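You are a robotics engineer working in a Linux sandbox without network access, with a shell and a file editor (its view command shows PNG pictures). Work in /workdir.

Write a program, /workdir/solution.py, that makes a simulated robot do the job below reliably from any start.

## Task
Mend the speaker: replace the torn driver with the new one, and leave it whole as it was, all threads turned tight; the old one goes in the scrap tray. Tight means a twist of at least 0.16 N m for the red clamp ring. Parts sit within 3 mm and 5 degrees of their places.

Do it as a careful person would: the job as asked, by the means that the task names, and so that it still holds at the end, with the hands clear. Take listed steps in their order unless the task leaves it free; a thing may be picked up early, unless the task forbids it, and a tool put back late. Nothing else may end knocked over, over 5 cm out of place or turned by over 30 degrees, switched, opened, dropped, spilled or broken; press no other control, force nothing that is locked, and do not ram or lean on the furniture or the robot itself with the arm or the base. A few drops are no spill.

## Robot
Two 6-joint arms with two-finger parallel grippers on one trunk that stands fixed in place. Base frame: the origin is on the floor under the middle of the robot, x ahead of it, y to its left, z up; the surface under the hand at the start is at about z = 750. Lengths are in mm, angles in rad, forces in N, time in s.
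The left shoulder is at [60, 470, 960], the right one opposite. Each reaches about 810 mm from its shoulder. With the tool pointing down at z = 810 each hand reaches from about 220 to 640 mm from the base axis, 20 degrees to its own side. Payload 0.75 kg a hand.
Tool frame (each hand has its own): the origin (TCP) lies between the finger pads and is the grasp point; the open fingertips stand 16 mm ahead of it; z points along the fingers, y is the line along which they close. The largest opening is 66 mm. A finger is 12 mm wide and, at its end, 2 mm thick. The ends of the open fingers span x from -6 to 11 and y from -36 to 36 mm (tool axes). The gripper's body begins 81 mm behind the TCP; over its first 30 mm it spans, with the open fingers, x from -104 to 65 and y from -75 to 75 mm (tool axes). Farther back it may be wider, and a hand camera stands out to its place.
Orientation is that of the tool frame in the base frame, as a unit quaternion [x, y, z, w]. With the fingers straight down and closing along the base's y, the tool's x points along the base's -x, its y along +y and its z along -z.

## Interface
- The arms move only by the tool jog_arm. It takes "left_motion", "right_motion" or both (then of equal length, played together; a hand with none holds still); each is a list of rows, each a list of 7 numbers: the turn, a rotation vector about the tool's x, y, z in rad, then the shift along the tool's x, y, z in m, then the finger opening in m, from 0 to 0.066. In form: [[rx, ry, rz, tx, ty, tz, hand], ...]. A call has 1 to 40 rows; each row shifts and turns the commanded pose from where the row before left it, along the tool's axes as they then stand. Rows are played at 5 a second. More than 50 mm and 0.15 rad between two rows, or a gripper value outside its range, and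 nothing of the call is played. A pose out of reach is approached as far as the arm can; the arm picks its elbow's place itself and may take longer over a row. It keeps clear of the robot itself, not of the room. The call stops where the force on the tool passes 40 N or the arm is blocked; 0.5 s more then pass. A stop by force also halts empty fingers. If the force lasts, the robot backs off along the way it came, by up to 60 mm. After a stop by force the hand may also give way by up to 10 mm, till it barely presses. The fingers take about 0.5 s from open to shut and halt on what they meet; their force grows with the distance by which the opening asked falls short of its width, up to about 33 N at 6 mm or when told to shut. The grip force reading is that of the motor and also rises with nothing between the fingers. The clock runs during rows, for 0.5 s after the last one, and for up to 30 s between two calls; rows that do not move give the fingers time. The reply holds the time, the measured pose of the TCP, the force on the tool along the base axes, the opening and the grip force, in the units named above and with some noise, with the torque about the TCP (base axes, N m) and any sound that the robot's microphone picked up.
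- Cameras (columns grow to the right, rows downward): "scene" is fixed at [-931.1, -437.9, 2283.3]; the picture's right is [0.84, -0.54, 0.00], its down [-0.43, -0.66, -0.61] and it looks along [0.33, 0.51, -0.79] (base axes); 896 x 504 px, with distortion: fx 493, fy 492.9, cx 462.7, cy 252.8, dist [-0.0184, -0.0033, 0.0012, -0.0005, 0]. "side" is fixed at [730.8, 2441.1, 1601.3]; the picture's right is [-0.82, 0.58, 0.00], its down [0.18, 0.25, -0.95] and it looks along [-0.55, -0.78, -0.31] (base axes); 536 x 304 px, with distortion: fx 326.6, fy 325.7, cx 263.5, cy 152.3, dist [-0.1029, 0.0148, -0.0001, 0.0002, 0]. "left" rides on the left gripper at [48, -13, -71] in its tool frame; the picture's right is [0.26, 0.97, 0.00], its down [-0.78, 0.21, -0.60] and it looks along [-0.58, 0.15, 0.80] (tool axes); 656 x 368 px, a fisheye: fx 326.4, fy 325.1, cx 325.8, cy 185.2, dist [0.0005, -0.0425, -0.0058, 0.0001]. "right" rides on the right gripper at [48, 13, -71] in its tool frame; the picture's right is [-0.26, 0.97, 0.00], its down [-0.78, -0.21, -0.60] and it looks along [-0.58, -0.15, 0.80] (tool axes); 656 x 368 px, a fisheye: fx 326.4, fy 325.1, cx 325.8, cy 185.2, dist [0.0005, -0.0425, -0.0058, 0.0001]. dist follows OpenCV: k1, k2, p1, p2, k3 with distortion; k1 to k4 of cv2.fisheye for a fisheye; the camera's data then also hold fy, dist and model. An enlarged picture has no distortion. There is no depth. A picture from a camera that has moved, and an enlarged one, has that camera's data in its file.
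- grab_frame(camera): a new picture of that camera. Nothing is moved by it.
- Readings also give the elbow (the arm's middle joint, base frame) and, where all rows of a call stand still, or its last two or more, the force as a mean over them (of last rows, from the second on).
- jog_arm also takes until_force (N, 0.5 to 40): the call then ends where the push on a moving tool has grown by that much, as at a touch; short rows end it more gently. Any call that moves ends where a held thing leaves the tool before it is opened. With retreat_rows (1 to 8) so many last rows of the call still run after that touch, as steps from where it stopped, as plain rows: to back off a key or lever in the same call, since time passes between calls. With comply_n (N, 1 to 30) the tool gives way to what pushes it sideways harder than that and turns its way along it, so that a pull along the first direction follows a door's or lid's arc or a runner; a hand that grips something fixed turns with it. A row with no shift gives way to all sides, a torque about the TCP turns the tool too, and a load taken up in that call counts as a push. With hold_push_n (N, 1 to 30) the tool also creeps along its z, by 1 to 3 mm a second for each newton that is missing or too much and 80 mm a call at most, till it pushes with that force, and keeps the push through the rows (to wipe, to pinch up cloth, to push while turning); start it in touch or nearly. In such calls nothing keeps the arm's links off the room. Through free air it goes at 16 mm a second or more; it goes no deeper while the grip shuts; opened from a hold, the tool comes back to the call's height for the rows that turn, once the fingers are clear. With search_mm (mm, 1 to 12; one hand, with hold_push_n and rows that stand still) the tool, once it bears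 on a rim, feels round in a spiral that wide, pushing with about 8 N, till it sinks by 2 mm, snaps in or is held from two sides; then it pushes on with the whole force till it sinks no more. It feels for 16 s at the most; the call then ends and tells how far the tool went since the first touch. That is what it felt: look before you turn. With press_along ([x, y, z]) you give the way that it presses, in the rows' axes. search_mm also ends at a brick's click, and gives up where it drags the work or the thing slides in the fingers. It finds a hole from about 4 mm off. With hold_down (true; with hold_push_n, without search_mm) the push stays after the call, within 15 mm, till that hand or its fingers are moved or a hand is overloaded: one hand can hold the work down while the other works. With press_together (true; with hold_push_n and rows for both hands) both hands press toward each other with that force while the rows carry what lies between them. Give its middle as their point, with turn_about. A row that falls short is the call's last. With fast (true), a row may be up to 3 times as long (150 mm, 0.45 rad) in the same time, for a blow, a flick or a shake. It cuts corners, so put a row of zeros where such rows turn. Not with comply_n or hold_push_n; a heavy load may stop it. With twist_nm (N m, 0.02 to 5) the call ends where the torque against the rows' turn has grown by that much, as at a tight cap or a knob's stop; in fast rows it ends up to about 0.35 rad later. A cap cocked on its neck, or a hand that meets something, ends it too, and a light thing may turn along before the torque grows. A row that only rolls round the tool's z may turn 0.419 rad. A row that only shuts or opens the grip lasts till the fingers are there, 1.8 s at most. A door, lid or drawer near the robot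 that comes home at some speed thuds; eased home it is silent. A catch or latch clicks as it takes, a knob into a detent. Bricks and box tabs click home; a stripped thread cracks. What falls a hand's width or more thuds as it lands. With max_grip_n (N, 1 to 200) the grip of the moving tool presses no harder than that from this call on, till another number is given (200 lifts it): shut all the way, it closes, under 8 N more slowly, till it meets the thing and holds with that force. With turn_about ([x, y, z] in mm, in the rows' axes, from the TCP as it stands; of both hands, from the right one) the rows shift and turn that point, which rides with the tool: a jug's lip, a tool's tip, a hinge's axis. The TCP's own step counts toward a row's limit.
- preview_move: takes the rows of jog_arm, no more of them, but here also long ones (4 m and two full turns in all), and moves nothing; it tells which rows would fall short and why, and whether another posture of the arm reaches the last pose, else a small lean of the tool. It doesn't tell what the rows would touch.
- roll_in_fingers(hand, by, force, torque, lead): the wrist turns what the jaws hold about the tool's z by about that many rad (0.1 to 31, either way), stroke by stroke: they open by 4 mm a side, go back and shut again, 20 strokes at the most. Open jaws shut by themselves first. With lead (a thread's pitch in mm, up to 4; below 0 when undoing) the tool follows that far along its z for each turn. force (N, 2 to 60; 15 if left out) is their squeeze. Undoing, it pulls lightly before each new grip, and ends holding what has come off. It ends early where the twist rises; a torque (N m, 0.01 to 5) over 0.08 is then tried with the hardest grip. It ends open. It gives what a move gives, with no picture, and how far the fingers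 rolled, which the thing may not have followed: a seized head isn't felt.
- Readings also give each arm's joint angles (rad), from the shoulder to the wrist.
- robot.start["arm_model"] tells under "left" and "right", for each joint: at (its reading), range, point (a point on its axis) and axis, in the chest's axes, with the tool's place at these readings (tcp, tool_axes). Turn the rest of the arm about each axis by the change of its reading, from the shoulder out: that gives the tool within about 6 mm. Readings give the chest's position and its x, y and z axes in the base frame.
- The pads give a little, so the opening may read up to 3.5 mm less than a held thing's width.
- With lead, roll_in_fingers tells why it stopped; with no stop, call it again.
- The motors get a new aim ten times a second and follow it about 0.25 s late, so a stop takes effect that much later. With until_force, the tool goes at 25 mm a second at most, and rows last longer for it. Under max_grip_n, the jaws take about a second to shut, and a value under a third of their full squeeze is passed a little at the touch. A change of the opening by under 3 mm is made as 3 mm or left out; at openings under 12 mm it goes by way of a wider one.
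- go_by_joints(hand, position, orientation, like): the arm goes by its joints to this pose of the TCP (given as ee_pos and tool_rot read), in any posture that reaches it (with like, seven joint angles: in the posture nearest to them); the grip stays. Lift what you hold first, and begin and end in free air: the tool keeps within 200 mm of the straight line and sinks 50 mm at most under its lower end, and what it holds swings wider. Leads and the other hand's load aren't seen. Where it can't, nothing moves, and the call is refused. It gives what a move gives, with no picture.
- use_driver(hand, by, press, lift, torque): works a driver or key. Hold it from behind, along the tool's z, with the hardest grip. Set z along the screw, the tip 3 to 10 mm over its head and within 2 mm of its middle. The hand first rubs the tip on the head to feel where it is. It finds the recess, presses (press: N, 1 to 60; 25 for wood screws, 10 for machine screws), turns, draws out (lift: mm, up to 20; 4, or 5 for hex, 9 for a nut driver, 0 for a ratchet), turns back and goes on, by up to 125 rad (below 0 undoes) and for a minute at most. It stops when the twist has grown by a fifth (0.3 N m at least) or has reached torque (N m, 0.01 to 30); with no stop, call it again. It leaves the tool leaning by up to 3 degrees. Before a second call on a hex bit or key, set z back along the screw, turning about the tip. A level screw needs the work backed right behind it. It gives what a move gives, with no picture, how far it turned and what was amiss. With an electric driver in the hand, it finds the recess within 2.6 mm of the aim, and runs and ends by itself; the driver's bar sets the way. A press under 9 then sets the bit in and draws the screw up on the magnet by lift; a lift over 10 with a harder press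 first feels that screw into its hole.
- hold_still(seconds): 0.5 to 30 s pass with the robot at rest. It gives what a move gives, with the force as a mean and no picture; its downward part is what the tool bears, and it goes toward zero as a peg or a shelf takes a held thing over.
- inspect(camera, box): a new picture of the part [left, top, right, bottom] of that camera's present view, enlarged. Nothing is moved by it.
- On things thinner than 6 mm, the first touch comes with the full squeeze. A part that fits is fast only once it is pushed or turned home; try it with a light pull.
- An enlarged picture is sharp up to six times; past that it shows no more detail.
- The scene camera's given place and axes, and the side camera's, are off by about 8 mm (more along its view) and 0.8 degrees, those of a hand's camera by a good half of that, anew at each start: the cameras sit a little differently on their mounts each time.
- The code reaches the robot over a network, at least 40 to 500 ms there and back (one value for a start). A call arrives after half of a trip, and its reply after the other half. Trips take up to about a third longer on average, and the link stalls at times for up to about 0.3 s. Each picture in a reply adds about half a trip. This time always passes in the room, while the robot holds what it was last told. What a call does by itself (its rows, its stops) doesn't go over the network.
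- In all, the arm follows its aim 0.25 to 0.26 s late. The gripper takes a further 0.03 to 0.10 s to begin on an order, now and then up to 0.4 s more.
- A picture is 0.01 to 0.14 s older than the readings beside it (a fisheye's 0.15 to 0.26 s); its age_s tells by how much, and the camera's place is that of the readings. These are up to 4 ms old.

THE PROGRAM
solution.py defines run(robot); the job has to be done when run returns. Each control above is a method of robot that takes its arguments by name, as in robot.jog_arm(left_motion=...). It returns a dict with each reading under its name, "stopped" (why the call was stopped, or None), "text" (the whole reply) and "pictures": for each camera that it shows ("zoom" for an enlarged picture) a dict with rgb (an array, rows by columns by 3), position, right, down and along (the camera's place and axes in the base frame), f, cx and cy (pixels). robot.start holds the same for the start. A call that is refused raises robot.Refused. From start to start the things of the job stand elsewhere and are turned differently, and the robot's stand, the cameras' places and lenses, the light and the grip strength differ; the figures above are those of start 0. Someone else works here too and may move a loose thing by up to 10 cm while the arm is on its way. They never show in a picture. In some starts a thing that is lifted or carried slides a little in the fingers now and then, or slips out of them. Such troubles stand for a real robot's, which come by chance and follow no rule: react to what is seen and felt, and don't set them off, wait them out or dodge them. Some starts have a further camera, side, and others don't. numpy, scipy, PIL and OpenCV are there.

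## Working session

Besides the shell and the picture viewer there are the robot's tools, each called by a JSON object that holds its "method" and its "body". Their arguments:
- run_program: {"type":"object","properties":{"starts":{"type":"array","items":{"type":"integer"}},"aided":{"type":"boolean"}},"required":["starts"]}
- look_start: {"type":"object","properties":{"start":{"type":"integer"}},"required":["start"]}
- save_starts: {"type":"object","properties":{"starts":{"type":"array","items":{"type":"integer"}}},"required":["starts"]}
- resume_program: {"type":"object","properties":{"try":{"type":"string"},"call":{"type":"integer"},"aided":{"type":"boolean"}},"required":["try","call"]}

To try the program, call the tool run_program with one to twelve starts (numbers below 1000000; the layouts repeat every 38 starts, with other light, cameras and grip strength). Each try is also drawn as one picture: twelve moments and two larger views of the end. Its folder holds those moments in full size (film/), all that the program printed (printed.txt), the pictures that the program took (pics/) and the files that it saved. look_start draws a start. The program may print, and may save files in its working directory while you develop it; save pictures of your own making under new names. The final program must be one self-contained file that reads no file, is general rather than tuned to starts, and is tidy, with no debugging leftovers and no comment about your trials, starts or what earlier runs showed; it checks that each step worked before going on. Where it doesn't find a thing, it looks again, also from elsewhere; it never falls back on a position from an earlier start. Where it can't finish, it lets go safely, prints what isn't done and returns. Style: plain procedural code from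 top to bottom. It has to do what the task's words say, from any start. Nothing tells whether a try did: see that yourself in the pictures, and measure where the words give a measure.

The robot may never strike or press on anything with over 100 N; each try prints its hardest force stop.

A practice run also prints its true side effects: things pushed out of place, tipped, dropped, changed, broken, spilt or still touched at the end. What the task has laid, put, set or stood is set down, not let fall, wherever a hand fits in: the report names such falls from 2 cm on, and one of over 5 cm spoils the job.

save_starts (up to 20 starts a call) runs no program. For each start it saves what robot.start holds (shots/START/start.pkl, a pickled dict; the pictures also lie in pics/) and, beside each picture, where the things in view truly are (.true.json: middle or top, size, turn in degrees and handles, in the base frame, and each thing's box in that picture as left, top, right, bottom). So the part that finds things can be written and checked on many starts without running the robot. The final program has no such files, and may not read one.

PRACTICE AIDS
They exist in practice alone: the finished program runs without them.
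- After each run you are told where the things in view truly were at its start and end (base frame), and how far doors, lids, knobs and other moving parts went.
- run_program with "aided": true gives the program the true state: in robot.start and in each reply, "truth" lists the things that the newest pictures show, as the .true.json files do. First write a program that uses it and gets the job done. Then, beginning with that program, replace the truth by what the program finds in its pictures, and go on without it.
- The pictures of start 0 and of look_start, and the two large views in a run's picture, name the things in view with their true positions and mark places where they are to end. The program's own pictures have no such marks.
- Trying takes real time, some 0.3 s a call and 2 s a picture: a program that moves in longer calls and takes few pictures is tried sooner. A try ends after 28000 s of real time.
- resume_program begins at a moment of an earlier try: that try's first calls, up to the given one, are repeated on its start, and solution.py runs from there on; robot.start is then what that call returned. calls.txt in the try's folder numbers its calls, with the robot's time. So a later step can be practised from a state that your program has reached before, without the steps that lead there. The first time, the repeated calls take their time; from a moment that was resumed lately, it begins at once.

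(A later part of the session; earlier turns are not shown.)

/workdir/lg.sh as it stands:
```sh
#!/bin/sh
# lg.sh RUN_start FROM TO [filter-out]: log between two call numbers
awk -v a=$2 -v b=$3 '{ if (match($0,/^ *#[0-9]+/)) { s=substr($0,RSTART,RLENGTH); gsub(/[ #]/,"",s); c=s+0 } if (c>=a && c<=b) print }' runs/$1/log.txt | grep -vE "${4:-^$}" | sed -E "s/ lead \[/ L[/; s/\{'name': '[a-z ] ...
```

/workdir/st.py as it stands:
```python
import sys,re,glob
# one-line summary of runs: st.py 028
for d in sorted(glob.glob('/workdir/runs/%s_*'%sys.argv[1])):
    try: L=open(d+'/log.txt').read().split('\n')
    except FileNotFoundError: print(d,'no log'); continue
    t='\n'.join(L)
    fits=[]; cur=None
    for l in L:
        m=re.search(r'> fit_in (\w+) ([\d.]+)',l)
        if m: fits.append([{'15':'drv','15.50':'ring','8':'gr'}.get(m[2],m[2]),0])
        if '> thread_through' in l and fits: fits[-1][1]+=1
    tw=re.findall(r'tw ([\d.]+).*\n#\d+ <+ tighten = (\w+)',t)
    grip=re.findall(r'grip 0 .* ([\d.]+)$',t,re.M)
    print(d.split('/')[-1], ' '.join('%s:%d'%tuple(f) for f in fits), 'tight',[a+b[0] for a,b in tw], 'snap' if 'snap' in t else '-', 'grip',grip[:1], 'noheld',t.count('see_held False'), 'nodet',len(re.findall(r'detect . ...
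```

{"method": "run_program", "body": {"starts": [1,7,8,9,10,11,12,13], "aided": true}}

```text
start 1: the program ran to its end; ended at 729 s after 386 calls; force stops 1, the hardest at 40 N; side effects: sp box is still touched; sp ring is still touched; picture: runs/031_start1/film.png
truly, at the start (base frame, mm): black speaker housing middle [426.0, -55.0, 777.0], turned -96.0 degrees; new driver middle [351.0, 127.0, 769.0], turned -129.0 degrees; grey speaker grille middle [426.0, -55.0, 800.0], turned -96.0 degrees; scrap top [407.0, -209.0, 761.0], turned -91.0 degrees; teal kit board middle [441.0, 0.0, 758.0], turned -91.0 degrees; scrap tray middle [407.0, -209.0, 768.0], turned -91.0 degrees
truly, at the end (base frame, mm): black speaker housing middle [344.0, 17.0, 777.0], turned -80.0 degrees; new driver middle [340.0, 39.0, 794.0], turned -139.0 degrees; red clamp ring middle [340.0, 39.0, 799.0], turned -105.0 degrees; grey speaker grille middle [446.0, -65.0, 770.0], turned -87.0 degrees; torn driver middle [408.0, -207.0, 773.0], turned -98.0 degrees; scrap top [407.0, -209.0, 761.0], turned -91.0 degrees; teal kit board middle [441.0, 0.0, 758.0], turned -91.0 degrees; scrap tray middle [407.0, -209.0, 768.0], turned -91.0 degrees; spares box lid flap middle [577.0, 45.0, 531.0], turned to 0.0 degrees (shut 90.0, open 0.0); leaflet middle [729.0, -23.0, 883.0], turned -92.0 degrees; spares box lid middle [661.0, 45.0, 531.0], turned to -0.0 degrees (shut 90.0, open 0.0); yellow cloth middle [704.0, 422.0, 772.0], its own corners [[594.0, 391.0, 751.0], [717.0, 386.0, 751.0], [748.0, 503.0, 751.0], [675.0, 368.0, 772.0]], 18% lying open
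truly, parts that move: spares box lid flap turns from 90 (shut) to 0 (open) degrees: 0 at the start, 0 to 0 on the way, 0 at the end; spares box lid turns from 90 (shut) to 0 (open) degrees: -0 at the start, -0 to -0 on the way, -0 at the end
#356 Once more: the hand came down on something
#376 Once more: the housing is not where it was
#381 Once more: something lies where the ring was to stand
#382 Once more: the right hand ran into something
#386 Once more: something lies where the ring was to stand
#386 Stopped: there is no room to put the ring down. Not done: screw the clamp ring tight, press the grille on, put the speaker back, clear the hands.
#386 The hands are not clear: there is no room to put the ring down.

start 7: the program ran to its end; ended at 632 s after 292 calls; force stops 0; side effects: none; picture: runs/031_start7/film.png
truly, at the start (base frame, mm): black speaker housing middle [403.0, -94.0, 777.0], turned -144.0 degrees; new driver middle [320.0, 116.0, 769.0], turned -33.0 degrees; grey speaker grille middle [403.0, -94.0, 800.0], turned -144.0 degrees; scrap top [412.0, -223.0, 761.0], turned -89.0 degrees; teal kit board middle [440.0, -13.0, 758.0], turned -89.0 degrees; scrap tray middle [412.0, -223.0, 768.0], turned -89.0 degrees; leaflet middle [726.0, -6.0, 883.0], turned -90.0 degrees
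truly, at the end (base frame, mm): black speaker housing middle [389.0, -82.0, 777.0], turned 156.0 degrees; new driver middle [352.0, 15.0, 772.0], turned -29.0 degrees; red clamp ring middle [336.0, -147.0, 766.0], turned 148.0 degrees; grey speaker grille middle [527.0, -146.0, 770.0], turned 121.0 degrees; torn driver middle [414.0, -221.0, 773.0], turned 145.0 degrees; scrap top [413.0, -223.0, 761.0], turned -89.0 degrees; scrap tray middle [413.0, -223.0, 768.0], turned -89.0 degrees; teal kit board middle [440.0, -13.0, 758.0], turned -89.0 degrees; yellow cloth middle [704.0, 422.0, 772.0], its own corners [[594.0, 391.0, 751.0], [718.0, 385.0, 751.0], [748.0, 502.0, 751.0], [675.0, 368.0, 772.0]], 18% lying open
#241 Once more: the new driver slipped out of the fingers
#288 Stopped: the new driver is nowhere to be seen. Not done: put the new driver in, screw the clamp ring tight, press the grille on, put the speaker back, clear the hands.

start 8: the program ran to its end; ended at 926 s after 472 calls; force stops 0; side effects: none; picture: runs/031_start8/film.png
truly, at the start (base frame, mm): black speaker housing middle [450.0, -74.0, 777.0], turned -118.0 degrees; new driver middle [352.0, 62.0, 769.0], turned 94.0 degrees; grey speaker grille middle [450.0, -74.0, 800.0], turned -118.0 degrees; scrap top [418.0, -215.0, 761.0], turned -90.0 degrees; teal kit board middle [448.0, -5.0, 758.0], turned -90.0 degrees; scrap tray middle [418.0, -215.0, 768.0], turned -90.0 degrees; leaflet middle [738.0, -5.0, 883.0], turned -90.0 degrees
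truly, at the end (base frame, mm): black speaker housing middle [450.0, -74.0, 777.0], turned -119.0 degrees; new driver middle [461.0, -56.0, 794.0], turned 50.0 degrees; red clamp ring middle [461.0, -55.0, 800.0], turned -110.0 degrees; grey speaker grille middle [450.0, -74.0, 800.0], turned -118.0 degrees; torn driver middle [419.0, -214.0, 773.0], turned -102.0 degrees; scrap top [418.0, -215.0, 761.0], turned -90.0 degrees; scrap tray middle [418.0, -215.0, 768.0], turned -90.0 degrees; teal kit board middle [448.0, -5.0, 758.0], turned -90.0 degrees; yellow cloth middle [704.0, 422.0, 772.0], its own corners [[594.0, 391.0, 751.0], [718.0, 385.0, 751.0], [748.0, 502.0, 751.0], [675.0, 368.0, 772.0]], 18% lying open
#378 Once more: the grille is not where it was
#390 Once more: the grille has moved
#472 The speaker is mended.

start 9: the program ran to its end; ended at 403 s after 172 calls; force stops 1, the hardest at 40 N; side effects: sp grille is still touched; picture: runs/031_start9/film.png
truly, at the start (base frame, mm): black speaker housing middle [512.0, 148.0, 777.0], turned -114.0 degrees; new driver middle [337.0, 94.0, 769.0], turned -32.0 degrees; grey speaker grille middle [512.0, 148.0, 800.0], turned -114.0 degrees; scrap top [418.0, -215.0, 761.0], turned -90.0 degrees; scrap tray middle [418.0, -215.0, 768.0], turned -90.0 degrees; teal kit board middle [448.0, -5.0, 758.0], turned -90.0 degrees; leaflet middle [737.0, -18.0, 883.0], turned -93.0 degrees
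truly, at the end (base frame, mm): black speaker housing middle [340.0, 176.0, 777.0], turned -116.0 degrees; new driver middle [335.0, 91.0, 769.0], turned -31.0 degrees; red clamp ring middle [350.0, 195.0, 800.0], turned -116.0 degrees; grey speaker grille middle [320.0, 208.0, 867.0], turned -107.0 degrees; scrap top [418.0, -215.0, 761.0], turned -90.0 degrees; teal kit board middle [448.0, -5.0, 758.0], turned -90.0 degrees; yellow cloth middle [704.0, 422.0, 772.0], its own corners [[594.0, 391.0, 751.0], [718.0, 385.0, 751.0], [748.0, 502.0, 751.0], [675.0, 368.0, 772.0]], 18% lying open; scrap tray middle [418.0, -215.0, 768.0], turned -90.0 degrees
#98 Once more: the speaker is not where it was
#108 Once more: the speaker has moved
#123 Once more: the speaker is not where it was
#133 Once more: the speaker has moved
#160 Once more: the right hand ran into something
#165 Once more: the left hand ran into something
#170 Stopped: row 1 steps farther than a row can; nothing moved. Not done: take the grille off, take the clamp ring off, put the torn driver in the scrap tray, put the new driver in, screw the clamp ring tight, press the grille on, put the speaker back, clear the hands.
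#170 The hands are not clear: row 1 steps farther than a row can; nothing moved.

start 10: the program ran to its end; ended at 1095 s after 542 calls; force stops 0; side effects: none; picture: runs/031_start10/film.png
truly, at the start (base frame, mm): black speaker housing middle [458.0, -81.0, 777.0], turned -83.0 degrees; new driver middle [358.0, 187.0, 769.0], turned -90.0 degrees; grey speaker grille middle [458.0, -81.0, 800.0], turned -83.0 degrees; scrap top [408.0, -217.0, 761.0], turned -91.0 degrees; scrap tray middle [408.0, -217.0, 768.0], turned -91.0 degrees; teal kit board middle [440.0, -8.0, 758.0], turned -91.0 degrees; leaflet middle [729.0, -10.0, 883.0], turned -87.0 degrees
truly, at the end (base frame, mm): black speaker housing middle [458.0, -80.0, 777.0], turned -84.0 degrees; new driver middle [456.0, -58.0, 794.0], turned -118.0 degrees; grey speaker grille middle [458.0, -80.0, 800.0], turned -84.0 degrees; torn driver middle [399.0, -222.0, 773.0], turned -110.0 degrees; scrap top [408.0, -217.0, 761.0], turned -91.0 degrees; scrap tray middle [408.0, -217.0, 768.0], turned -91.0 degrees; teal kit board middle [440.0, -8.0, 758.0], turned -91.0 degrees; yellow cloth middle [704.0, 422.0, 772.0], its own corners [[594.0, 391.0, 751.0], [718.0, 385.0, 751.0], [748.0, 502.0, 751.0], [675.0, 368.0, 772.0]], 18% lying open
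#213 Once more: the old driver slipped out of the fingers
#277 Once more: the new driver slipped out of the fingers
#313 Once more: the new driver is not where it was
#326 Once more: the new driver has moved
#444 Once more: the hand came down on something
#542 The speaker is mended.

start 11: the program ran to its end; ended at 768 s after 383 calls; force stops 0; side effects: none; picture: runs/031_start11/film.png
truly, at the start (base frame, mm): black speaker housing middle [449.0, 76.0, 777.0], turned -142.0 degrees; new driver middle [344.0, 227.0, 769.0], turned 70.0 degrees; grey speaker grille middle [449.0, 76.0, 800.0], turned -142.0 degrees; scrap top [417.0, -208.0, 761.0], turned -89.0 degrees; scrap tray middle [417.0, -208.0, 768.0], turned -89.0 degrees; teal kit board middle [443.0, 2.0, 758.0], turned -89.0 degrees; leaflet middle [739.0, -15.0, 883.0], turned -90.0 degrees
truly, at the end (base frame, mm): black speaker housing middle [449.0, 77.0, 777.0], turned -142.0 degrees; grey speaker grille middle [449.0, 77.0, 800.0], turned -142.0 degrees; torn driver middle [418.0, -207.0, 773.0], turned -174.0 degrees; scrap top [417.0, -208.0, 761.0], turned -89.0 degrees; scrap tray middle [417.0, -208.0, 768.0], turned -89.0 degrees; teal kit board middle [443.0, 2.0, 758.0], turned -89.0 degrees; yellow cloth middle [704.0, 422.0, 772.0], its own corners [[594.0, 391.0, 751.0], [717.0, 386.0, 751.0], [748.0, 503.0, 751.0], [675.0, 368.0, 772.0]], 18% lying open
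truly, parts that move: spares box lid turns from 90 (shut) to 0 (open) degrees: -0 at the start, -0 to -0 on the way, -0 at the end
#383 The speaker is mended.

start 12: the program ran to its end; ended at 796 s after 394 calls; force stops 0; side effects: none; picture: runs/031_start12/film.png
truly, at the start (base frame, mm): black speaker housing middle [493.0, 68.0, 777.0], turned -147.0 degrees; new driver middle [327.0, 108.0, 769.0], turned 83.0 degrees; grey speaker grille middle [493.0, 68.0, 800.0], turned -147.0 degrees; scrap top [417.0, -212.0, 761.0], turned -89.0 degrees; scrap tray middle [417.0, -212.0, 768.0], turned -89.0 degrees; teal kit board middle [445.0, -2.0, 758.0], turned -89.0 degrees; leaflet middle [720.0, -11.0, 883.0], turned -90.0 degrees
truly, at the end (base frame, mm): black speaker housing middle [496.0, 72.0, 777.0], turned -147.0 degrees; grey speaker grille middle [496.0, 72.0, 800.0], turned -147.0 degrees; torn driver middle [419.0, -210.0, 773.0], turned -131.0 degrees; scrap top [417.0, -212.0, 761.0], turned -89.0 degrees; scrap tray middle [417.0, -212.0, 768.0], turned -89.0 degrees; teal kit board middle [445.0, -2.0, 758.0], turned -89.0 degrees; yellow cloth middle [704.0, 422.0, 772.0], its own corners [[594.0, 391.0, 751.0], [718.0, 385.0, 751.0], [748.0, 502.0, 751.0], [675.0, 368.0, 772.0]], 18% lying open
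truly, parts that move: spares box lid flap turns from 90 (shut) to 0 (open) degrees: 0 at the start, 0 to 0 on the way, 0 at the end; spares box lid turns from 90 (shut) to 0 (open) degrees: -0 at the start, -0 to -0 on the way, -0 at the end
#394 The speaker is mended.

start 13: the program ran to its end; ended at 857 s after 454 calls; force stops 0; side effects: none; picture: runs/031_start13/film.png
truly, at the start (base frame, mm): black speaker housing middle [494.0, 101.0, 777.0], turned -125.0 degrees; new driver middle [396.0, 193.0, 769.0], turned -168.0 degrees; grey speaker grille middle [494.0, 101.0, 800.0], turned -125.0 degrees; scrap top [413.0, -225.0, 761.0], turned -88.0 degrees; teal kit board middle [437.0, -14.0, 758.0], turned -88.0 degrees; scrap tray middle [413.0, -225.0, 768.0], turned -88.0 degrees; yellow cloth middle [704.0, 422.0, 772.0], its own corners [[594.0, 391.0, 751.0], [718.0, 385.0, 751.0], [748.0, 502.0, 751.0], [675.0, 368.0, 772.0]], 18% lying open
truly, at the end (base frame, mm): black speaker housing middle [496.0, 103.0, 777.0], turned -124.0 degrees; grey speaker grille middle [496.0, 103.0, 800.0], turned -125.0 degrees; torn driver middle [413.0, -224.0, 773.0], turned -178.0 degrees; scrap top [413.0, -225.0, 761.0], turned -88.0 degrees; scrap tray middle [413.0, -225.0, 768.0], turned -88.0 degrees; teal kit board middle [437.0, -14.0, 758.0], turned -88.0 degrees; yellow cloth middle [704.0, 422.0, 772.0], its own corners [[594.0, 391.0, 751.0], [718.0, 385.0, 751.0], [748.0, 502.0, 751.0], [675.0, 368.0, 772.0]], 18% lying open
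truly, parts that move: spares box lid flap turns from 90 (shut) to 0 (open) degrees: 0 at the start, 0 to 0 on the way, 0 at the end; spares box lid turns from 90 (shut) to 0 (open) degrees: -0 at the start, -0 to -0 on the way, -0 at the end
#316 Once more: the hand came down on something
#454 The speaker is mended.
```

```bash
cd /workdir && python3 st.py 031; ./lg.sh 031_start1 335 386 "roll|moved|bear" | head -120
```

```text
031_start1 drv:1 ring:1 ring:0 tight ['0.08F'] - grip ['33.6'] noheld 0 nodet 11
031_start10 drv:1 ring:1 gr:1 tight ['0.52T'] snap grip ['33.0'] noheld 3 nodet 18
031_start11 drv:1 ring:1 gr:1 tight ['0.49T'] snap grip ['32.5'] noheld 0 nodet 11
031_start12 drv:1 ring:1 gr:1 tight ['0.39T'] snap grip ['32.8'] noheld 3 nodet 10
031_start13 drv:1 ring:1 gr:1 tight ['0.07F', '0.51T'] snap grip ['32.7'] noheld 0 nodet 11
031_start7 drv:0 tight [] - grip ['30.0'] noheld 1 nodet 29
031_start8 drv:1 ring:1 gr:1 tight ['0.41T'] snap grip ['32.3'] noheld 2 nodet 9
031_start9  tight [] - grip ['33.1'] noheld 0 nodet 8
#335 settled r [331.6 -46.3 817.7] err [0.5 0.36 2.74] [0.55 0.71 0. ] L[ 4 10 0 4 4 -2] F [0.6, 0.6, 2.3] T [-0.15, 0.04, -0.03] w 55.2 0.1
#336 grip 0 r [331.5 -46.4 817.5] L[ 4 10 1 4 2 1] F [-3.3, -8.5, 1.5] T [0.14, -0.04, 0.08] w 45.1 32.7
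#350 <<< tighten = False
#350 t663 >>> regrip_ring right 2.70 -1
#352 grip 55 r [327.9 -47. 813.6] L[ 1 -21 0 -2 -2 0] F [2.2, 3.0, -3.7] T [-0.04, -0.02, 0.04] w 55.2 0.1
 see ring 0.9 true [330.0, -50.0, 799.0] top [790.0, 809.0] yaw -102.0 tilt 0 | err [-0.31 2.78] 50.9
PRINT Once more: the hand came down on something
#356 t671 > clear_hands
#358 grip 66 r [328.9 -44.7 825.7] L[ -1 -16 -2 -2 1 3] F [-0.7, 0.5, -4.5] T [0.24, -0.13, 0.02] w 66.0 0.0
#359 t675 >> anchor right
#362 t687 > refit_ring
#362 t687 >> next_leg ring [333.6 -48.7 810.8 y-82] (0.00)
#362 << next_leg = ((right,(-1.25,0.00,0),[333.6 -48.7 810.8 y128]),True)
#362 t687 >> find right housing 0.99
 see housing 0.86 true [334.0, -72.0, 777.0] top [757.0, 797.0] yaw -81.0 tilt 0 | err [-2.29 1.28] 0.2
#364 t692 >> reach_for right ring (-1.25,0.00,0)
#364 t692 >>> find right ring 1.02
 see ring 0.93 true [330.0, -50.0, 799.0] top [790.0, 809.0] yaw -102.0 tilt 0 | err [-1.53 1.01] 51.6
 see ring 0.85 true [330.0, -50.0, 799.0] top [790.0, 809.0] yaw -102.0 tilt 0 | err [-1.66 1.15] 51.6
#370 settled r [328.4 -48.8 836.2] err [0.06 0.05 0.94] [ 0.22 -0.17 -0.17] L[ 1 -4 -2 2 -1 0] F [0.4, 2.1, 4.4] T [-0.19, 0.22, -0.05] w 60.0 0.1
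#371 settled r [328.4 -48.8 815.4] err [0.07 0.08 0.17] [ 0.17 -0.13 0.34] L[ 2 -4 -3 -1 1 2] F [1.2, 1.6, 3.8] T [-0.2, 0.16, -0.05] w 60.0 0.0
#372 grip 0 r [328.5 -49. 814.7] L[ 2 -5 -4 -1 2 4] F [-2.0, -1.6, 6.5] T [0.33, 0.2, -0.03] w 43.9 33.0
 see_held True [-0.11 -0.04 4.86] tilt 0.5 [328.6 -48.9 809.8 y130] 'centre': [331.0, -51.0, 799.0], 'yaw': -103.0, 'tilt': 0, 'foot_top_z': [790.0, 809.0]}
#373 t702 >> fit_in right 15.50 4.80
#373 t702 >>> carry right [328.2 -49.0 810.4 y130]
 see_held True [ 0.06 -0.07 4.71] tilt 0.4 [326.7 -51.0 829.7 y130] 'centre': [329.0, -52.0, 819.0], 'yaw': -103.0, 'tilt': 1, 'foot_top_z': [810.0, 829.0]}
 detect housing pic 80 None 
 see housing 0.0 true [332.0, -74.0, 797.0] top [776.0, 818.0] yaw -81.0 tilt 1 | err [-0.29 3.28] 0.2
PRINT Once more: the housing is not where it was
#376 t706 > clear_hands
#376 t706 >> spot_aside right
#376 t706 >>> next_leg old driver [403.1 -207.5 785.7 y-91] (0.00,0.30,0.60)
#376 <<< next_leg = ((right,(2.42,0.00,0),[403.1 -207.5 785.7 y-101]),True)
#376 t706 >>> next_leg new driver [328.2 -49.0 807.9 y-81] (0.00)
#376 <<< next_leg = ((right,(1.20,0.00,0),[328.2 -49.0 807.9 y-11]),True)
#376 << spot_aside = [334.0 32.0 775.5 y130]
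#376 t706 >> set_down right [334.0 32.0 775.5 y130]
#376 t706 >>> carry right [334.0 32.0 775.5 y130]
 see_held True [-0.28 0.06 5.2 ] tilt 0.3 [333.8 31.9 823.1 y130] 'centre': [335.0, 29.0, 813.0], 'yaw': -103.0, 'tilt': 1, 'foot_top_z': [803.0, 822.0]}
PRINT Once more: something lies where the ring was to stand
#381 t718 > clear_hands
#381 t718 >> spot_aside right
#381 t718 >>> next_leg old driver [403.1 -207.5 785.7 y-91] (0.00,0.30,0.60)
#381 <<< next_leg = ((right,(2.42,0.00,0),[403.1 -207.5 785.7 y-101]),True)
#381 t718 >>> next_leg new driver [328.2 -49.0 807.9 y-81] (0.00)
#381 <<< next_leg = ((right,(1.20,0.00,0),[328.2 -49.0 807.9 y-11]),True)
#381 << spot_aside = [334.0 32.0 775.5 y130]
#381 t718 >> set_down right [334.0 32.0 775.5 y130]
#381 t718 >>> carry right [334.0 32.0 775.5 y130]
 #382 jog_arm stopped in row 2 (right hand): the force on the tool passed its limit at 40 N (the readings are from after the stop); the commanded pose is now the measured
PRINT Once more: the right hand ran into something
#382 t720 > clear_hands
#382 t720 >> spot_aside right
#382 t720 >>> next_leg old driver [403.1 -207.5 785.7 y-91] (0.00,0.30,0.60)
#382 <<< next_leg = ((right,(2.42,0.00,0),[403.1 -207.5 785.7 y-101]),True)
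#382 t720 >>> next_leg new driver [328.2 -49.0 807.9 y-81] (0.00)
#382 <<< next_leg = ((right,(1.20,0.00,0),[328.2 -49.0 807.9 y-11]),True)
#382 << spot_aside = [334.0 32.0 775.5 y130]
#382 t720 >> set_down right [334.0 32.0 775.5 y130]
#382 t720 >>> carry right [334.0 32.0 775.5 y130]
 #383 jog_arm None ['stops so far: 1, the hardest at 40 N']
 see_held True [ 3.53 -0.23 -1.28] tilt 1.7 [335.3 33.9 809.4 y130] 'centre': [336.0, 31.0, 800.0], 'yaw': -106.0, 'tilt': 0, 'foot_top_z': [790.0, 809.0]}
 #385 jog_arm None ['stops so far: 1, the hardest at 40 N']
 #386 jog_arm None ['stops so far: 1, the hardest at 40 N']
PRINT Once more: something lies where the ring was to stand
#386 t729 > clear_hands
#386 t729 >> spot_aside right
#386 t729 >>> next_leg old driver [403.1 -207.5 785.7 y-91] (0.00,0.30,0.60)
#386 <<< next_leg = ((right,(2.42,0.00,0),[403.1 -207.5 785.7 y-101]),True)
#386 t729 >>> next_leg new driver [328.2 -49.0 807.9 y-81] (0.00)
#386 <<< next_leg = ((right,(1.20,0.00,0),[328.2 -49.0 807.9 y-11]),True)
PRINT Stopped: there is no room to put the ring down. Not done: screw the clamp ring tight, press the grille on, put the speaker back, clear the hands.
#386 t729 > clear_hands
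#386 t729 >> spot_aside right
#386 t729 >>> next_leg old driver [403.1 -207.5 785.7 y-91] (0.00,0.30,0.60)
#386 <<< next_leg = ((right,(2.42,0.00,0),[403.1 -207.5 785.7 y-101]),True)
#386 t729 >>> next_leg new driver [328.2 -49.0 807.9 y-81] (0.00)
#386 <<< next_leg = ((right,(1.20,0.00,0),[328.2 -49.0 807.9 y-11]),True)
PRINT The hands are not clear: there is no room to put the ring down.
```

```bash
cd /workdir && W=190 ./lg.sh 031_start1 290 357 "xxxx" | grep -v "roll -\?[0-9.]* q.*xx" | head -130
```

```text
#291 through r [334.9 -47.6 821. ] err [ 1.04 0.72 -11.44] [ 0.09 0.33 -0.07] L[ 3 -1 0 3 -7 -1] F [-8.9, -16.5, 8.9] T [0.03, -0.09, -0.03] w 43.7 33.1
#291 t550 >> screw_on right
#292 bear 6 r [334.9 -47.3 820.9] L[-2 3 8 11 2 -4] F [-0.2, 0.0, 10.9] T [-0.37, -0.2, -0.04] w 43.7 33.5
#293 roll -2.70 q -2.69 tw 0.03 r [334.6 -46.8 819.3] L[-1 1 6 4 8 2] F [4.0, 4.1, 9.7] T [0.15, -0.06, -0.04] w 43.7 33.4
#293 t555 >>> regrip_ring right 2.70 -1
#295 grip 55 r [334.4 -46.3 819.3] L[ -1 -29 1 0 2 1] F [1.8, 5.9, 0.3] T [-0.29, 0.09, -0.03] w 54.7 0.1
#296 roll 2.80 q 2.80 tw 0.00 r [335.1 -46.7 819.5] L[ 0 -28 1 1 2 0] F [-1.6, -2.2, -1.2] T [0.09, -0.11, 0.05] w 54.7 0.0
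#297 roll 2.70 q 2.69 tw 0.00 r [335.5 -46.5 819.5] L[ 0 -28 0 3 5 -2] F [1.5, 0.1, -0.6] T [-0.03, 0.06, 0.01] w 54.7 0.3
 detect ring pic 71 0.78 0.99 [335.4 -46.6 814.2 y129] moved [ 0.56 -1.37 -0.69]
 see ring 0.78 true [336.0, -50.0, 803.0] top [794.0, 813.0] yaw 130.0 tilt 0 | err [-0.64 3.37] -1.1
#298 settled r [335.5 -46.5 819.5] err [0.16 0.09 0.25] [0.79 0.88 0. ] L[ 0 -28 0 3 5 -2] F [1.5, 0.1, -0.6] T [-0.03, 0.06, 0.01] w 54.7 0.3
#299 grip 0 r [335.7 -46.6 819.6] L[ 1 -28 1 1 3 -2] F [-2.7, -2.8, -0.4] T [0.27, -0.2, 0.03] w 44.6 32.8
#300 bear 6 r [335.9 -46.4 819.3] L[-1 4 6 10 6 -6] F [4.6, 8.0, 14.4] T [-0.39, 0.07, -0.07] w 44.6 32.9
#301 roll -2.70 q -2.69 tw 0.08 r [334.6 -45.2 816.4] L[-3 -2 7 5 10 7] F [-2.1, -2.4, 6.1] T [0.35, -0.49, 0.1] w 43.7 29.4
#301 t573 >>> regrip_ring right 2.70 -1
#303 grip 55 r [334.7 -45.4 815.8] L[ -1 -29 -1 3 3 -1] F [-1.8, -3.4, -1.8] T [0.19, -0.16, 0.03] w 54.7 0.1
#304 roll 2.80 q 2.79 tw 0.04 r [334.9 -45.2 816. ] L[ -1 -29 -1 3 4 -6] F [1.0, 2.7, -0.2] T [-0.06, 0.12, -0.06] w 54.7 0.0
#305 roll 2.70 q 2.70 tw 0.00 r [335.1 -44.9 815.7] L[ -1 -29 -2 4 8 0] F [4.4, 7.4, -0.2] T [-0.19, 0.18, -0.03] w 54.7 0.0
 detect ring pic 72 0.82 1.00 [333.2 -46.7 813.0 y129] moved [ 1.27 1.7 -1.25]
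 see ring 0.81 true [334.0, -50.0, 802.0] top [793.0, 811.0] yaw -173.0 tilt 0 | err [-0.76 3.29] -58.1
#307 settled r [333.4 -46.9 815.7] err [ 0.14 -0.21 -2.31] [0.64 1.38 0.03] L[ 3 -28 0 3 7 1] F [-1.1, -3.1, -1.4] T [0.2, -0.12, 0.02] w 54.7 0.0
#308 grip 0 r [333.2 -46.7 815.7] L[ 2 -28 0 3 7 1] F [-0.8, -2.0, -1.0] T [0.21, -0.17, 0.08] w 44.9 32.9
#309 bear 6 r [333.1 -46.7 815.7] L[-1 3 8 8 1 -3] F [1.1, 0.0, 13.0] T [-0.33, 0.14, -0.05] w 44.9 33.4
#310 roll -0.66 q -0.65 tw 0.06 r [331.5 -47.3 813.5] L[-1 1 4 3 2 6] F [-2.2, -3.8, 10.5] T [-0.11, 0.19, 0.01] w 44.9 33.4
#311 roll -2.70 q -2.69 tw 0.09 r [332.6 -46.3 812.6] L[-1 -1 4 5 11 9] F [-1.4, -4.5, 5.8] T [0.36, -0.46, 0.11] w 44.9 32.7
#311 t595 >>> regrip_ring right 2.70 -1
#313 grip 55 r [332. -47.5 810.3] L[ -2 -29 -7 5 7 -3] F [-2.8, -2.7, -1.3] T [0.24, -0.14, 0.02] w 54.7 0.1
#314 roll 2.80 q 2.79 tw 0.00 r [332.4 -47.4 811.2] L[ -1 -28 -6 5 6 -6] F [-3.5, -7.3, -2.0] T [0.23, -0.17, 0.04] w 54.7 0.1
#315 roll 2.70 q 2.69 tw 0.00 r [332.3 -47.2 811.4] L[ -1 -28 -4 3 4 -3] F [-4.1, -5.6, -1.4] T [0.22, -0.06, -0.03] w 54.7 0.1
 detect ring pic 73 0.84 0.95 [333.1 -46.5 811.5 y129] moved [ 0.28 -0.02 -1.43]
 see ring 0.84 true [334.0, -50.0, 801.0] top [792.0, 810.0] yaw -121.0 tilt 0 | err [-0.92 3.52] 69.9
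#319 moved r [334.2 -47.7 817.1] err [ 1.12 -1.2 0.6 ] [ 0.03 -0.11 -0.06] L[ 5 -9 -12 3 8 -2] F [-6.0, -11.7, 0.1] T [0.22, -0.08, 0.02] w 54.7 0.0
#320 settled r [332.9 -46.3 817.4] err [-0.16 0.21 0.85] [ 0.18 -0.19 -0.15] L[ 3 -29 -1 4 0 -5] F [2.1, 1.3, -1.4] T [-0.07, 0.07, 0.04] w 54.7 0.2
#321 grip 0 r [333.2 -46. 817.4] L[ 3 -29 -1 4 2 -1] F [5.4, 9.3, 1.4] T [-0.26, 0.22, 0.01] w 44.6 32.8
#322 bear 6 r [333.1 -46. 817.4] L[2 6 6 6 6 3] F [1.1, 0.6, 10.7] T [-0.23, -0.02, -0.03] w 44.4 32.6
 #324 jog_arm stopped in row 29 (right hand): the torque grew by the amount asked; the commanded pose is now the measured one ['stopped in row 29 (right hand): the torque grew by the amount 
#324 roll -2.70 q -2.68 tw 0.04 r [332. -45.1 814.9] L[0 0 0 0 0 0] F [2.4, 4.1, 1.8] T [-0.04, -0.04, -0.04] w 44.4 32.1
#324 t631 >>> tighten right
#324 t631 >>>> regrip_ring right -1.18 -1
#326 grip 55 r [331.4 -44.5 816.9] L[ 0 -26 -1 -2 2 -1] F [6.9, 11.4, -4.0] T [-0.24, 0.05, 0.0] w 55.2 0.1
#327 roll -1.08 q -1.08 tw 0.05 r [331.2 -44. 817.6] L[ -1 -24 -1 -3 2 1] F [3.6, 6.4, -5.1] T [0.14, 0.0, -0.06] w 55.2 0.1
#328 roll -1.18 q -1.17 tw 0.12 r [331.7 -43.6 817.7] L[ 0 -23 -2 -3 6 7] F [7.1, 13.8, -3.4] T [-0.17, 0.19, -0.02] w 55.2 0.1
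 detect ring pic 74 0.75 0.95 [331.1 -46.7 809.9 y129] moved [ 1.05 1.65 -1.61]
 see ring 0.75 true [334.0, -49.0, 800.0] top [790.0, 809.0] yaw -69.0 tilt 0 | err [-2.86 2.3 ] 17.9
#335 settled r [331.6 -46.3 817.7] err [0.5 0.36 2.74] [0.55 0.71 0. ] L[ 4 10 0 4 4 -2] F [0.6, 0.6, 2.3] T [-0.15, 0.04, -0.03] w 55.2 0.1
#336 grip 0 r [331.5 -46.4 817.5] L[ 4 10 1 4 2 1] F [-3.3, -8.5, 1.5] T [0.14, -0.04, 0.08] w 45.1 32.7
#337 bear 15 r [331.3 -46.4 817.3] L[ 3 46 19 11 2 11] F [6.3, 7.0, 18.7] T [-0.24, 0.16, 0.08] w 45.1 33.1
#338 roll -1.21 q -1.19 tw 0.02 r [330.7 -46.6 817.2] L[ 4 47 17 6 3 9] F [-0.8, -4.8, 14.7] T [0.43, -0.17, 0.05] w 45.1 33.3
#339 roll -1.25 q -1.23 tw 0.02 r [330.7 -46.5 817.1] L[ 4 46 18 6 2 9] F [3.9, 2.5, 18.9] T [0.14, -0.01, 0.0] w 45.1 33.1
#340 roll -1.29 q -1.27 tw 0.03 r [330.5 -46.6 817. ] L[ 4 44 20 6 -2 10] F [-0.1, -4.0, 15.3] T [0.44, -0.18, 0.09] w 45.1 33.1
#341 roll -1.33 q -1.30 tw 0.23 r [330.3 -46.7 815.5] L[ 4 44 16 6 5 28] F [0.1, -3.7, 13.5] T [0.52, -0.17, 0.26] w 45.1 32.4
#342 roll -1.37 q -1.36 tw 0.00 r [330.3 -46.7 815.5] L[ 4 44 16 6 5 5] F [5.3, 4.8, 17.7] T [0.28, 0.13, -0.03] w 45.1 32.3
#343 roll -1.41 q -1.40 tw 0.01 r [330. -46.9 814.7] L[ 3 43 13 6 8 8] F [2.8, 2.7, 14.9] T [0.39, -0.15, 0.04] w 45.1 32.7
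#344 roll -1.45 q -1.44 tw 0.00 r [329.7 -47. 814.5] L[ 4 43 13 4 6 3] F [2.6, 2.1, 15.0] T [0.33, 0.07, -0.04] w 44.9 32.2
#345 roll -1.49 q -1.48 tw 0.00 r [329.3 -46.8 814. ] L[ 3 42 13 4 7 6] F [3.0, 1.4, 14.1] T [0.1, 0.14, -0.05] w 44.4 31.4
#346 roll -1.53 q -1.52 tw 0.00 r [329.1 -46.9 813.6] L[ 3 41 13 4 7 4] F [-0.7, -2.9, 13.0] T [0.42, -0.05, 0.01] w 44.4 30.7
#347 roll -1.57 q -1.55 tw 0.02 r [329. -46.9 813.6] L[ 3 41 13 2 6 9] F [3.9, 4.0, 15.3] T [-0.03, 0.06, 0.05] w 44.4 30.5
#348 roll -1.61 q -1.59 tw 0.02 r [328.8 -46.9 813.5] L[ 3 41 13 2 6 9] F [4.0, 5.8, 16.0] T [-0.09, 0.08, 0.0] w 44.4 30.4
#349 roll -1.65 q -1.64 tw 0.00 r [328.8 -46.9 813.6] L[ 3 41 14 2 5 4] F [-0.7, -3.7, 13.4] T [0.4, -0.05, -0.04] w 44.2 30.0
#350 roll -1.69 q -1.67 tw 0.08 r [328.6 -47. 813.4] L[ 3 41 14 1 5 14] F [6.5, 9.0, 15.4] T [-0.19, 0.13, -0.02] w 44.2 30.0
#350 <<< tighten = False
#350 t663 >>> regrip_ring right 2.70 -1
#352 grip 55 r [327.9 -47. 813.6] L[ 1 -21 0 -2 -2 0] F [2.2, 3.0, -3.7] T [-0.04, -0.02, 0.04] w 55.2 0.1
#353 roll 2.80 q 2.79 tw 0.01 r [328.1 -46.5 814.9] L[ 0 -19 2 0 -4 -4] F [4.3, 8.0, -3.2] T [-0.07, -0.01, -0.03] w 55.2 0.1
#354 roll 2.70 q 2.70 tw 0.00 r [328.2 -46.5 815.1] L[ 0 -19 2 0 -4 7] F [3.6, 5.9, -4.6] T [0.02, 0.02, -0.02] w 55.2 0.2
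 detect ring pic 75 0.90 1.00 [329.7 -47.2 809.9 y129] moved [ 0.5 1.46 -0.01]
 see ring 0.9 true [330.0, -50.0, 799.0] top [790.0, 809.0] yaw -102.0 tilt 0 | err [-0.31 2.78] 50.9
#356 moved r [329.7 -45.1 825.4] err [ 0.03 2.17 10.43] [ 1.11 -0.48 -0.34] L[ 3 -25 2 -2 1 2] F [7.0, 11.9, -4.0] T [-0.18, 0.2, -0.03] w 55.2 0.2
PRINT Once more: the hand came down on something
#356 t671 > clear_hands
```

```bash
cd /workdir && W=200 ./lg.sh 031_start9 84 172 "next_leg|detect" | head -120
```

```text
#87 moved l [383.7 270. 856.5] err [ 0.24 0.47 -0.4 ] [ 0.48 -0.14 0.12] L[ -5 -4 -12 11 2 -7] F [-10.6, 2.4, 3.6] T [-0.02, 0.21, -0.17] w 66.0 0.0
 see speaker 0.82 true [356.0, 200.0, 800.0] top [787.0, 813.0] yaw -113.0 tilt 0 | err [-1.61 -0.47] -0.3
#89 moved l [365.1 219.1 834.2] err [ 2.04 -0.65 0.85] [-0.01 -0.4 0.15] L[ 1 -4 4 7 3 -5] F [4.4, 0.2, 4.2] T [-0.06, 0.19, -0.2] w 66.0 0.1
#90 settled l [362. 220. 833.7] err [-1.08 0.26 0.35] [-0.42 0.47 -0.49] L[-4 -7 -5 4 4 -1] F [-7.3, 1.0, 3.0] T [-0.02, -0.11, 0.11] w 66.0 0.1
#91 moved l [365.4 218.9 786.7] err [ 2.35 -0.89 1.38] [ 0.06 -0.31 -0. ] L[ 0 -4 -5 11 -1 -9] F [-6.0, 2.5, 3.8] T [-0.05, 0.16, -0.16] w 66.0 0.1
#95 settled l [362.5 219.2 784.2] err [-0.65 -0.58 -1.1 ] [ 0.31 0.3 -0.67] L[ 0 -7 -4 6 7 -1] F [-5.3, 2.1, 3.3] T [0.17, -0.16, 0.07] w 66.0 0.1
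#96 grip 0 l [362.2 219. 784.6] L[ 0 -7 -4 6 5 -1] F [-2.7, 1.7, 3.4] T [-0.03, -0.15, 0.14] w 59.6 33.1
 see speaker 0.81 true [356.0, 200.0, 800.0] top [787.0, 813.0] yaw -113.0 tilt 0 | err [-10.44 -19.43] -0.1
PRINT Once more: the speaker is not where it was
#98 t233 > clear_hands
#100 grip 66 r [329.9 143. 889.2] L[ 0 -26 -2 -2 -7 4] F [-2.2, -3.3, -0.9] T [0.18, -0.11, 0.02] w 66.0 0.0
#101 moved r [330. 143.1 889.4] err [0.09 0.08 0.2 ] [ 0.03 -0.01 -0. ] L[ 0 -26 -4 1 -2 2] F [-2.3, -3.4, -0.9] T [0.2, -0.17, 0.04] w 66.0 0.0
#104 grip 66 l [362.6 218.9 784.7] L[ 0 -20 -4 5 2 -2] F [-1.7, -0.4, -0.4] T [0.02, -0.14, 0.19] w 66.0 0.1
#105 moved l [361.9 219.8 862.8] err [-0.72 0.91 -2.17] [ 0.42 0.26 -0.04] L[ -1 -37 -12 3 8 0] F [-1.8, -0.6, -6.4] T [0.0, -0.23, 0.24] w 66.0 0.2
#106 t258 > remove_grille
#106 t258 >> pull_grille
#106 t258 >>> find left speaker
 see speaker 1.0 true [356.0, 200.0, 800.0] top [787.0, 813.0] yaw -113.0 tilt 0 | err [-1.55 1.03] 0.1
PRINT Once more: the speaker has moved
#108 t261 > clear_hands
#110 grip 66 l [307.7 206. 921.6] L[ 0 -19 -3 1 -2 5] F [-1.6, 0.6, -2.4] T [-0.1, -0.17, 0.0] w 66.0 0.1
#111 moved l [307.8 205.9 921.6] err [ 0.06 -0.11 0.01] [-0.04 0.02 0.04] L[ 1 -18 -5 0 1 3] F [-0.7, 1.1, -2.3] T [-0.11, -0.21, -0.02] w 66.0 0.1
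#112 t268 > remove_grille
#112 t268 >> pull_grille
#112 t268 >>> find left speaker
 see speaker 0.99 true [356.0, 200.0, 800.0] top [787.0, 813.0] yaw -113.0 tilt 0 | err [-1.66 0.59] -0.0
#116 moved l [384.2 270. 856.4] err [ 0.63 0.76 -0.52] [ 0.26 -0.15 -0.02] L[-4 -5 1 10 -1 -4] F [-0.3, 0.1, 3.2] T [-0.08, 0.2, -0.21] w 66.0 0.0
 see speaker 0.91 true [356.0, 200.0, 800.0] top [787.0, 813.0] yaw -113.0 tilt 0 | err [-1.82 -0.03] -0.2
#118 moved l [364. 219.2 833.6] err [ 1.1 -1.07 -0.23] [ 0.19 -0.35 0.19] L[ 1 -4 1 7 6 -5] F [3.9, -0.4, 4.1] T [-0.03, 0.16, -0.19] w 66.0 0.0
#119 settled l [363.2 220.8 833.7] err [ 0.38 0.61 -0.08] [-0.2 -0.35 -0.4 ] L[-3 -4 -5 5 10 5] F [-0.9, -0.6, 3.0] T [0.23, -0.19, 0.11] w 66.0 0.0
#120 moved l [362.7 219.4 785.5] err [-0.15 -0.83 -0.28] [-0.06 0.22 -0.22] L[ 1 -8 -7 9 -3 -3] F [-8.1, 4.0, 5.1] T [-0.05, 0.17, -0.2] w 66.0 0.0
#120 settled l [362.7 219.4 785.5] err [-0.15 -0.83 -0.28] [-0.06 0.22 -0.22] L[ 1 -8 -7 9 -3 -3] F [-8.1, 4.0, 5.1] T [-0.05, 0.17, -0.2] w 66.0 0.0
#121 grip 0 l [363. 219.2 785.5] L[ 1 -8 -6 9 -3 -5] F [-11.7, 4.8, 7.3] T [0.31, -0.18, 0.25] w 59.4 33.5
 see speaker 0.71 true [357.0, 199.0, 800.0] top [787.0, 813.0] yaw -113.0 tilt 0 | err [-10.41 -16.31] -0.3
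PRINT Once more: the speaker is not where it was
#123 t294 > clear_hands
#125 grip 66 r [328.9 144.4 888.4] L[ 0 -23 -5 -8 -1 8] F [-0.7, -1.4, 0.4] T [0.2, -0.12, -0.04] w 66.0 0.1
#126 moved r [329.1 143.9 888.1] err [ 0.27 -0.54 -0.3 ] [-0.2 -0. 0.05] L[ 0 -22 -5 -3 -5 7] F [-3.2, -7.5, -1.2] T [0.21, -0.18, 0.02] w 66.0 0.0
#129 grip 66 l [365.1 218.1 785.7] L[ -1 -17 -5 3 5 0] F [-1.9, 0.3, -0.5] T [0.08, -0.13, 0.15] w 66.0 0.1
#130 moved l [363.8 218.6 861.2] err [-1.37 0.5 -3.82] [ 0.29 0.73 -0.37] L[ -1 -42 -8 4 4 3] F [-2.1, -0.1, -6.9] T [0.05, -0.21, 0.18] w 66.0 0.1
#131 t318 > remove_grille
#131 t318 >> pull_grille
#131 t318 >>> find left speaker
 see speaker 1.0 true [358.0, 199.0, 800.0] top [787.0, 813.0] yaw -113.0 tilt 0 | err [-1.19 0.37] -0.1
PRINT Once more: the speaker has moved
#133 t322 > clear_hands
#135 grip 66 l [308. 208.3 920. ] L[ 0 -18 -5 -1 3 3] F [0.4, -3.2, 1.6] T [0.09, 0.02, -0.03] w 66.0 0.1
#136 moved l [308.3 208.6 920. ] err [ 0.33 0.32 -0. ] [-0.01 0.01 0.09] L[ 1 -18 -6 -1 4 2] F [-2.5, 2.4, -1.4] T [-0.06, -0.21, -0.01] w 66.0 0.1
#137 t329 > remove_grille
#137 t329 >> pull_grille
#137 t329 >>> find left speaker
 see speaker 0.99 true [358.0, 199.0, 800.0] top [787.0, 813.0] yaw -113.0 tilt 0 | err [-1.1 0.05] 0.0
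#141 moved l [388. 267.6 857.9] err [ 1.92 -0.18 0.81] [ 0.16 -0.33 -0.06] L[-4 -6 6 9 2 -5] F [2.6, -0.6, 4.1] T [-0.01, 0.18, -0.2] w 66.0 0.0
 see speaker 0.91 true [358.0, 199.0, 800.0] top [787.0, 813.0] yaw -113.0 tilt 0 | err [-1.33 -0.41] -0.2
#143 moved l [364.3 219.2 831.6] err [-1.01 0.39 -2.23] [ 0.18 0.35 -0.09] L[ 3 -12 3 9 1 -4] F [-3.9, 1.7, 3.5] T [0.17, -0.19, 0.06] w 66.0 0.0
#143 settled l [364.3 219.2 831.6] err [-1.01 0.39 -2.23] [ 0.18 0.35 -0.09] L[ 3 -12 3 9 1 -4] F [-3.9, 1.7, 3.5] T [0.17, -0.19, 0.06] w 66.0 0.0
#144 moved l [366.9 217.6 786.9] err [ 1.53 -1.25 1.06] [-0.28 -0.18 0.04] L[ -1 -10 -7 4 -1 -2] F [-6.1, 3.1, 5.4] T [-0.07, 0.18, -0.19] w 66.0 0.0
#145 settled l [365.6 218.4 786.7] err [ 0.23 -0.41 0.87] [-0.68 0.29 -0.29] L[ -5 -10 -3 4 10 -2] F [-2.6, -0.2, 3.2] T [0.18, -0.21, 0.07] w 66.0 0.1
#146 grip 0 l [365.1 218.8 786.9] L[ -3 -11 -1 6 4 0] F [-8.9, 2.3, 5.2] T [0.21, -0.29, 0.24] w 59.6 33.3
 see speaker 0.71 true [358.0, 199.0, 800.0] top [787.0, 813.0] yaw -114.0 tilt 0 | err [-0.59 1.44] 0.6
#149 moved r [352.4 186.9 833.8] err [ 0.2 -1.2 -0.55] [-0.33 0.01 -0.37] L[ 0 -6 -17 13 -1 -11] F [-10.4, -22.2, 2.5] T [0.21, -0.11, 0.02] w 66.0 0.0
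#150 settled r [352.4 187.8 833.2] err [ 0.23 -0.36 -1.14] [-0.17 -0.42 0.08] L[ 2 -8 -6 5 -7 1] F [-2.4, -4.3, 3.2] T [-0.27, 0.04, 0.04] w 66.0 0.0
#151 moved r [352.4 188.7 814.7] err [0.27 0.54 0.34] [0.12 0.21 0.09] L[ -1 -10 -9 1 -9 4] F [-8.1, -17.0, 4.0] T [-0.26, 0.08, 0.01] w 66.0 0.1
#151 settled r [352.4 188.7 814.7] err [0.27 0.54 0.34] [0.12 0.21 0.09] L[ -1 -10 -9 1 -9 4] F [-8.1, -17.0, 4.0] T [-0.26, 0.08, 0.01] w 66.0 0.1
#152 grip 0 r [352.5 189.2 814.7] L[ -1 -13 -5 -5 -11 9] F [-12.7, -25.6, 4.6] T [0.09, -0.22, -0.12] w 58.7 32.6
#153 moved r [352.8 188.8 814.9] err [ 0.24 -0.38 -3.82] [-0.16 0.08 -0.02] L[ 0 -41 -4 5 2 5] F [10.3, 19.9, -3.9] T [0.02, 0.1, 0.18] w 58.7 32.7
#154 moved r [351.9 187.2 815. ] err [-0.6 -1.97 -7.73] [-0.8 0.38 0.01] L[ 2 -45 5 4 -6 5] F [4.6, 10.1, -5.2] T [0.36, -0.16, -0.08] w 58.7 32.9
#155 moved r [352. 186.8 815.1] err [ -0.56 -2.34 -11.61] [-0.8 0.45 0.17] L[ 3 -50 3 -4 -2 15] F [8.4, 16.1, -7.1] T [0.3, -0.24, -0.04] w 58.7 33.2
 #156 jog_arm None ['heard: pop']
#156 moved r [351.4 186.9 818.1] err [ -1.11 -2.3 -12.63] [-1.19 0.9 -0.01] L[ 2 -55 -4 -4 -14 9] F [1.7, 2.9, -6.4] T [-0.3, 0.12, 0.02] w 58.7 32.9
#157 moved r [350.8 186.5 816.9] err [ -1.77 -2.66 -17.85] [-0.9 0.65 -0.12] L[ 1 -57 -3 3 5 2] F [13.6, 27.7, -7.7] T [-0.14, 0.13, -0.02] w 58.7 32.7
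#158 moved r [351.8 186.3 821.8] err [ -0.75 -2.86 -16.91] [-1.47 0.6 0.02] L[ 0 -61 -7 6 -9 -4] F [-0.8, -1.9, -7.2] T [0.23, -0.07, -0.04] w 58.7 32.5
#159 moved r [350.1 184.9 826.8] err [ -2.41 -4.24 -18.92] [-1.54 1.26 -0.01] L[ 3 -56 -2 -5 -5 11] F [12.5, 24.4, -4.8] T [-0.2, 0.14, 0.01] w 58.7 33.5
 #160 jog_arm stopped in row 6 (right hand): the force on the tool passed its limit at 40 N (the readings are from after the stop); the commanded pose is now the measured one ['stops so far: 1, the ha
PRINT Once more: the right hand ran into something
#160 t383 > clear_hands
 #161 jog_arm None ['stops so far: 1, the hardest at 40 N']
 #162 jog_arm None ['stops so far: 1, the hardest at 40 N']
#162 grip 66 l [349.7 193.3 792.1] L[-28 -20 -3 -10 -4 -3] F [-4.5, 2.6, 0.1] T [0.18, -0.18, 0.02] w 66.0 0.1
 #163 jog_arm None ['stops so far: 1, the hardest at 40 N']
#163 moved l [342.4 192.9 843.9] err [ -7.31 -0.38 -21.05] [2.63 3.42 0.01] L[-15 -84 -6 16 18 -33] F [7.9, 2.7, -27.3] T [0.46, 0.17, 0.39] w 66.0 0.0
 #164 jog_arm None ['stops so far: 1, the hardest at 40 N']
#164 moved l [338.8 194.1 846.3] err [ -3.58 1.17 -18.74] [2.31 2.66 0.7 ] L[ -7 -77 -8 9 24 -25] F [6.7, 3.3, -27.5] T [0.44, -0.01, 0.59] w 66.0 0.1
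 #165 jog_arm stopped in row 11 (left hand): the arm was blocked (hand on the other arm); the commanded pose is now the measured one ['stops so far: 2, the hardest at 40 N', 'stopped in row 11 (left h
PRINT Once more: the left hand ran into something
#165 t392 > clear_hands
 #166 jog_arm None ['stops so far: 2, the hardest at 40 N']
 #167 jog_arm None ['stops so far: 2, the hardest at 40 N']
#167 grip 66 l [320. 215.5 871.5] L[ 1 -23 -3 5 6 1] F [6.5, -0.6, -6.6] T [0.14, 0.15, -0.1] w 66.0 0.1
 #168 jog_arm None ['stops so far: 2, the hardest at 40 N']
#168 moved l [320.1 215.4 871.7] err [ 0.1 -0.09 0.18] [-0.19 -0.21 -0.32] L[ -1 -24 -3 5 9 1] F [0.7, 0.8, -7.3] T [0.09, -0.28, 0.13] w 66.0 0.0
#168 t395 >> anchor left
 #169 go_by_joints None ['stops so far: 2, the hardest at 40 N']
 #170 jog_arm None ['stops so far: 2, the hardest at 40 N']
#170 t402 >> spot_aside right
#170 << spot_aside = [490.0 116.0 783.0 y-112]
#170 t402 >> set_down right [490.0 116.0 783.0 y-112]
#170 t402 >>> carry right [490.0 116.0 783.0 y-112]
PRINT Stopped: row 1 steps farther than a row can; nothing moved. Not done: take the grille off, take the clamp ring off, put the torn driver in the scrap tray, put the new driver in, screw the clamp 
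#170 t402 > clear_hands
#170 t402 >> spot_aside right
#170 << spot_aside = [490.0 116.0 783.0 y-112]
#170 t402 >> set_down right [490.0 116.0 783.0 y-112]
#170 t402 >>> carry right [490.0 116.0 783.0 y-112]
PRINT The hands are not clear: row 1 steps farther than a row can; nothing moved.
```

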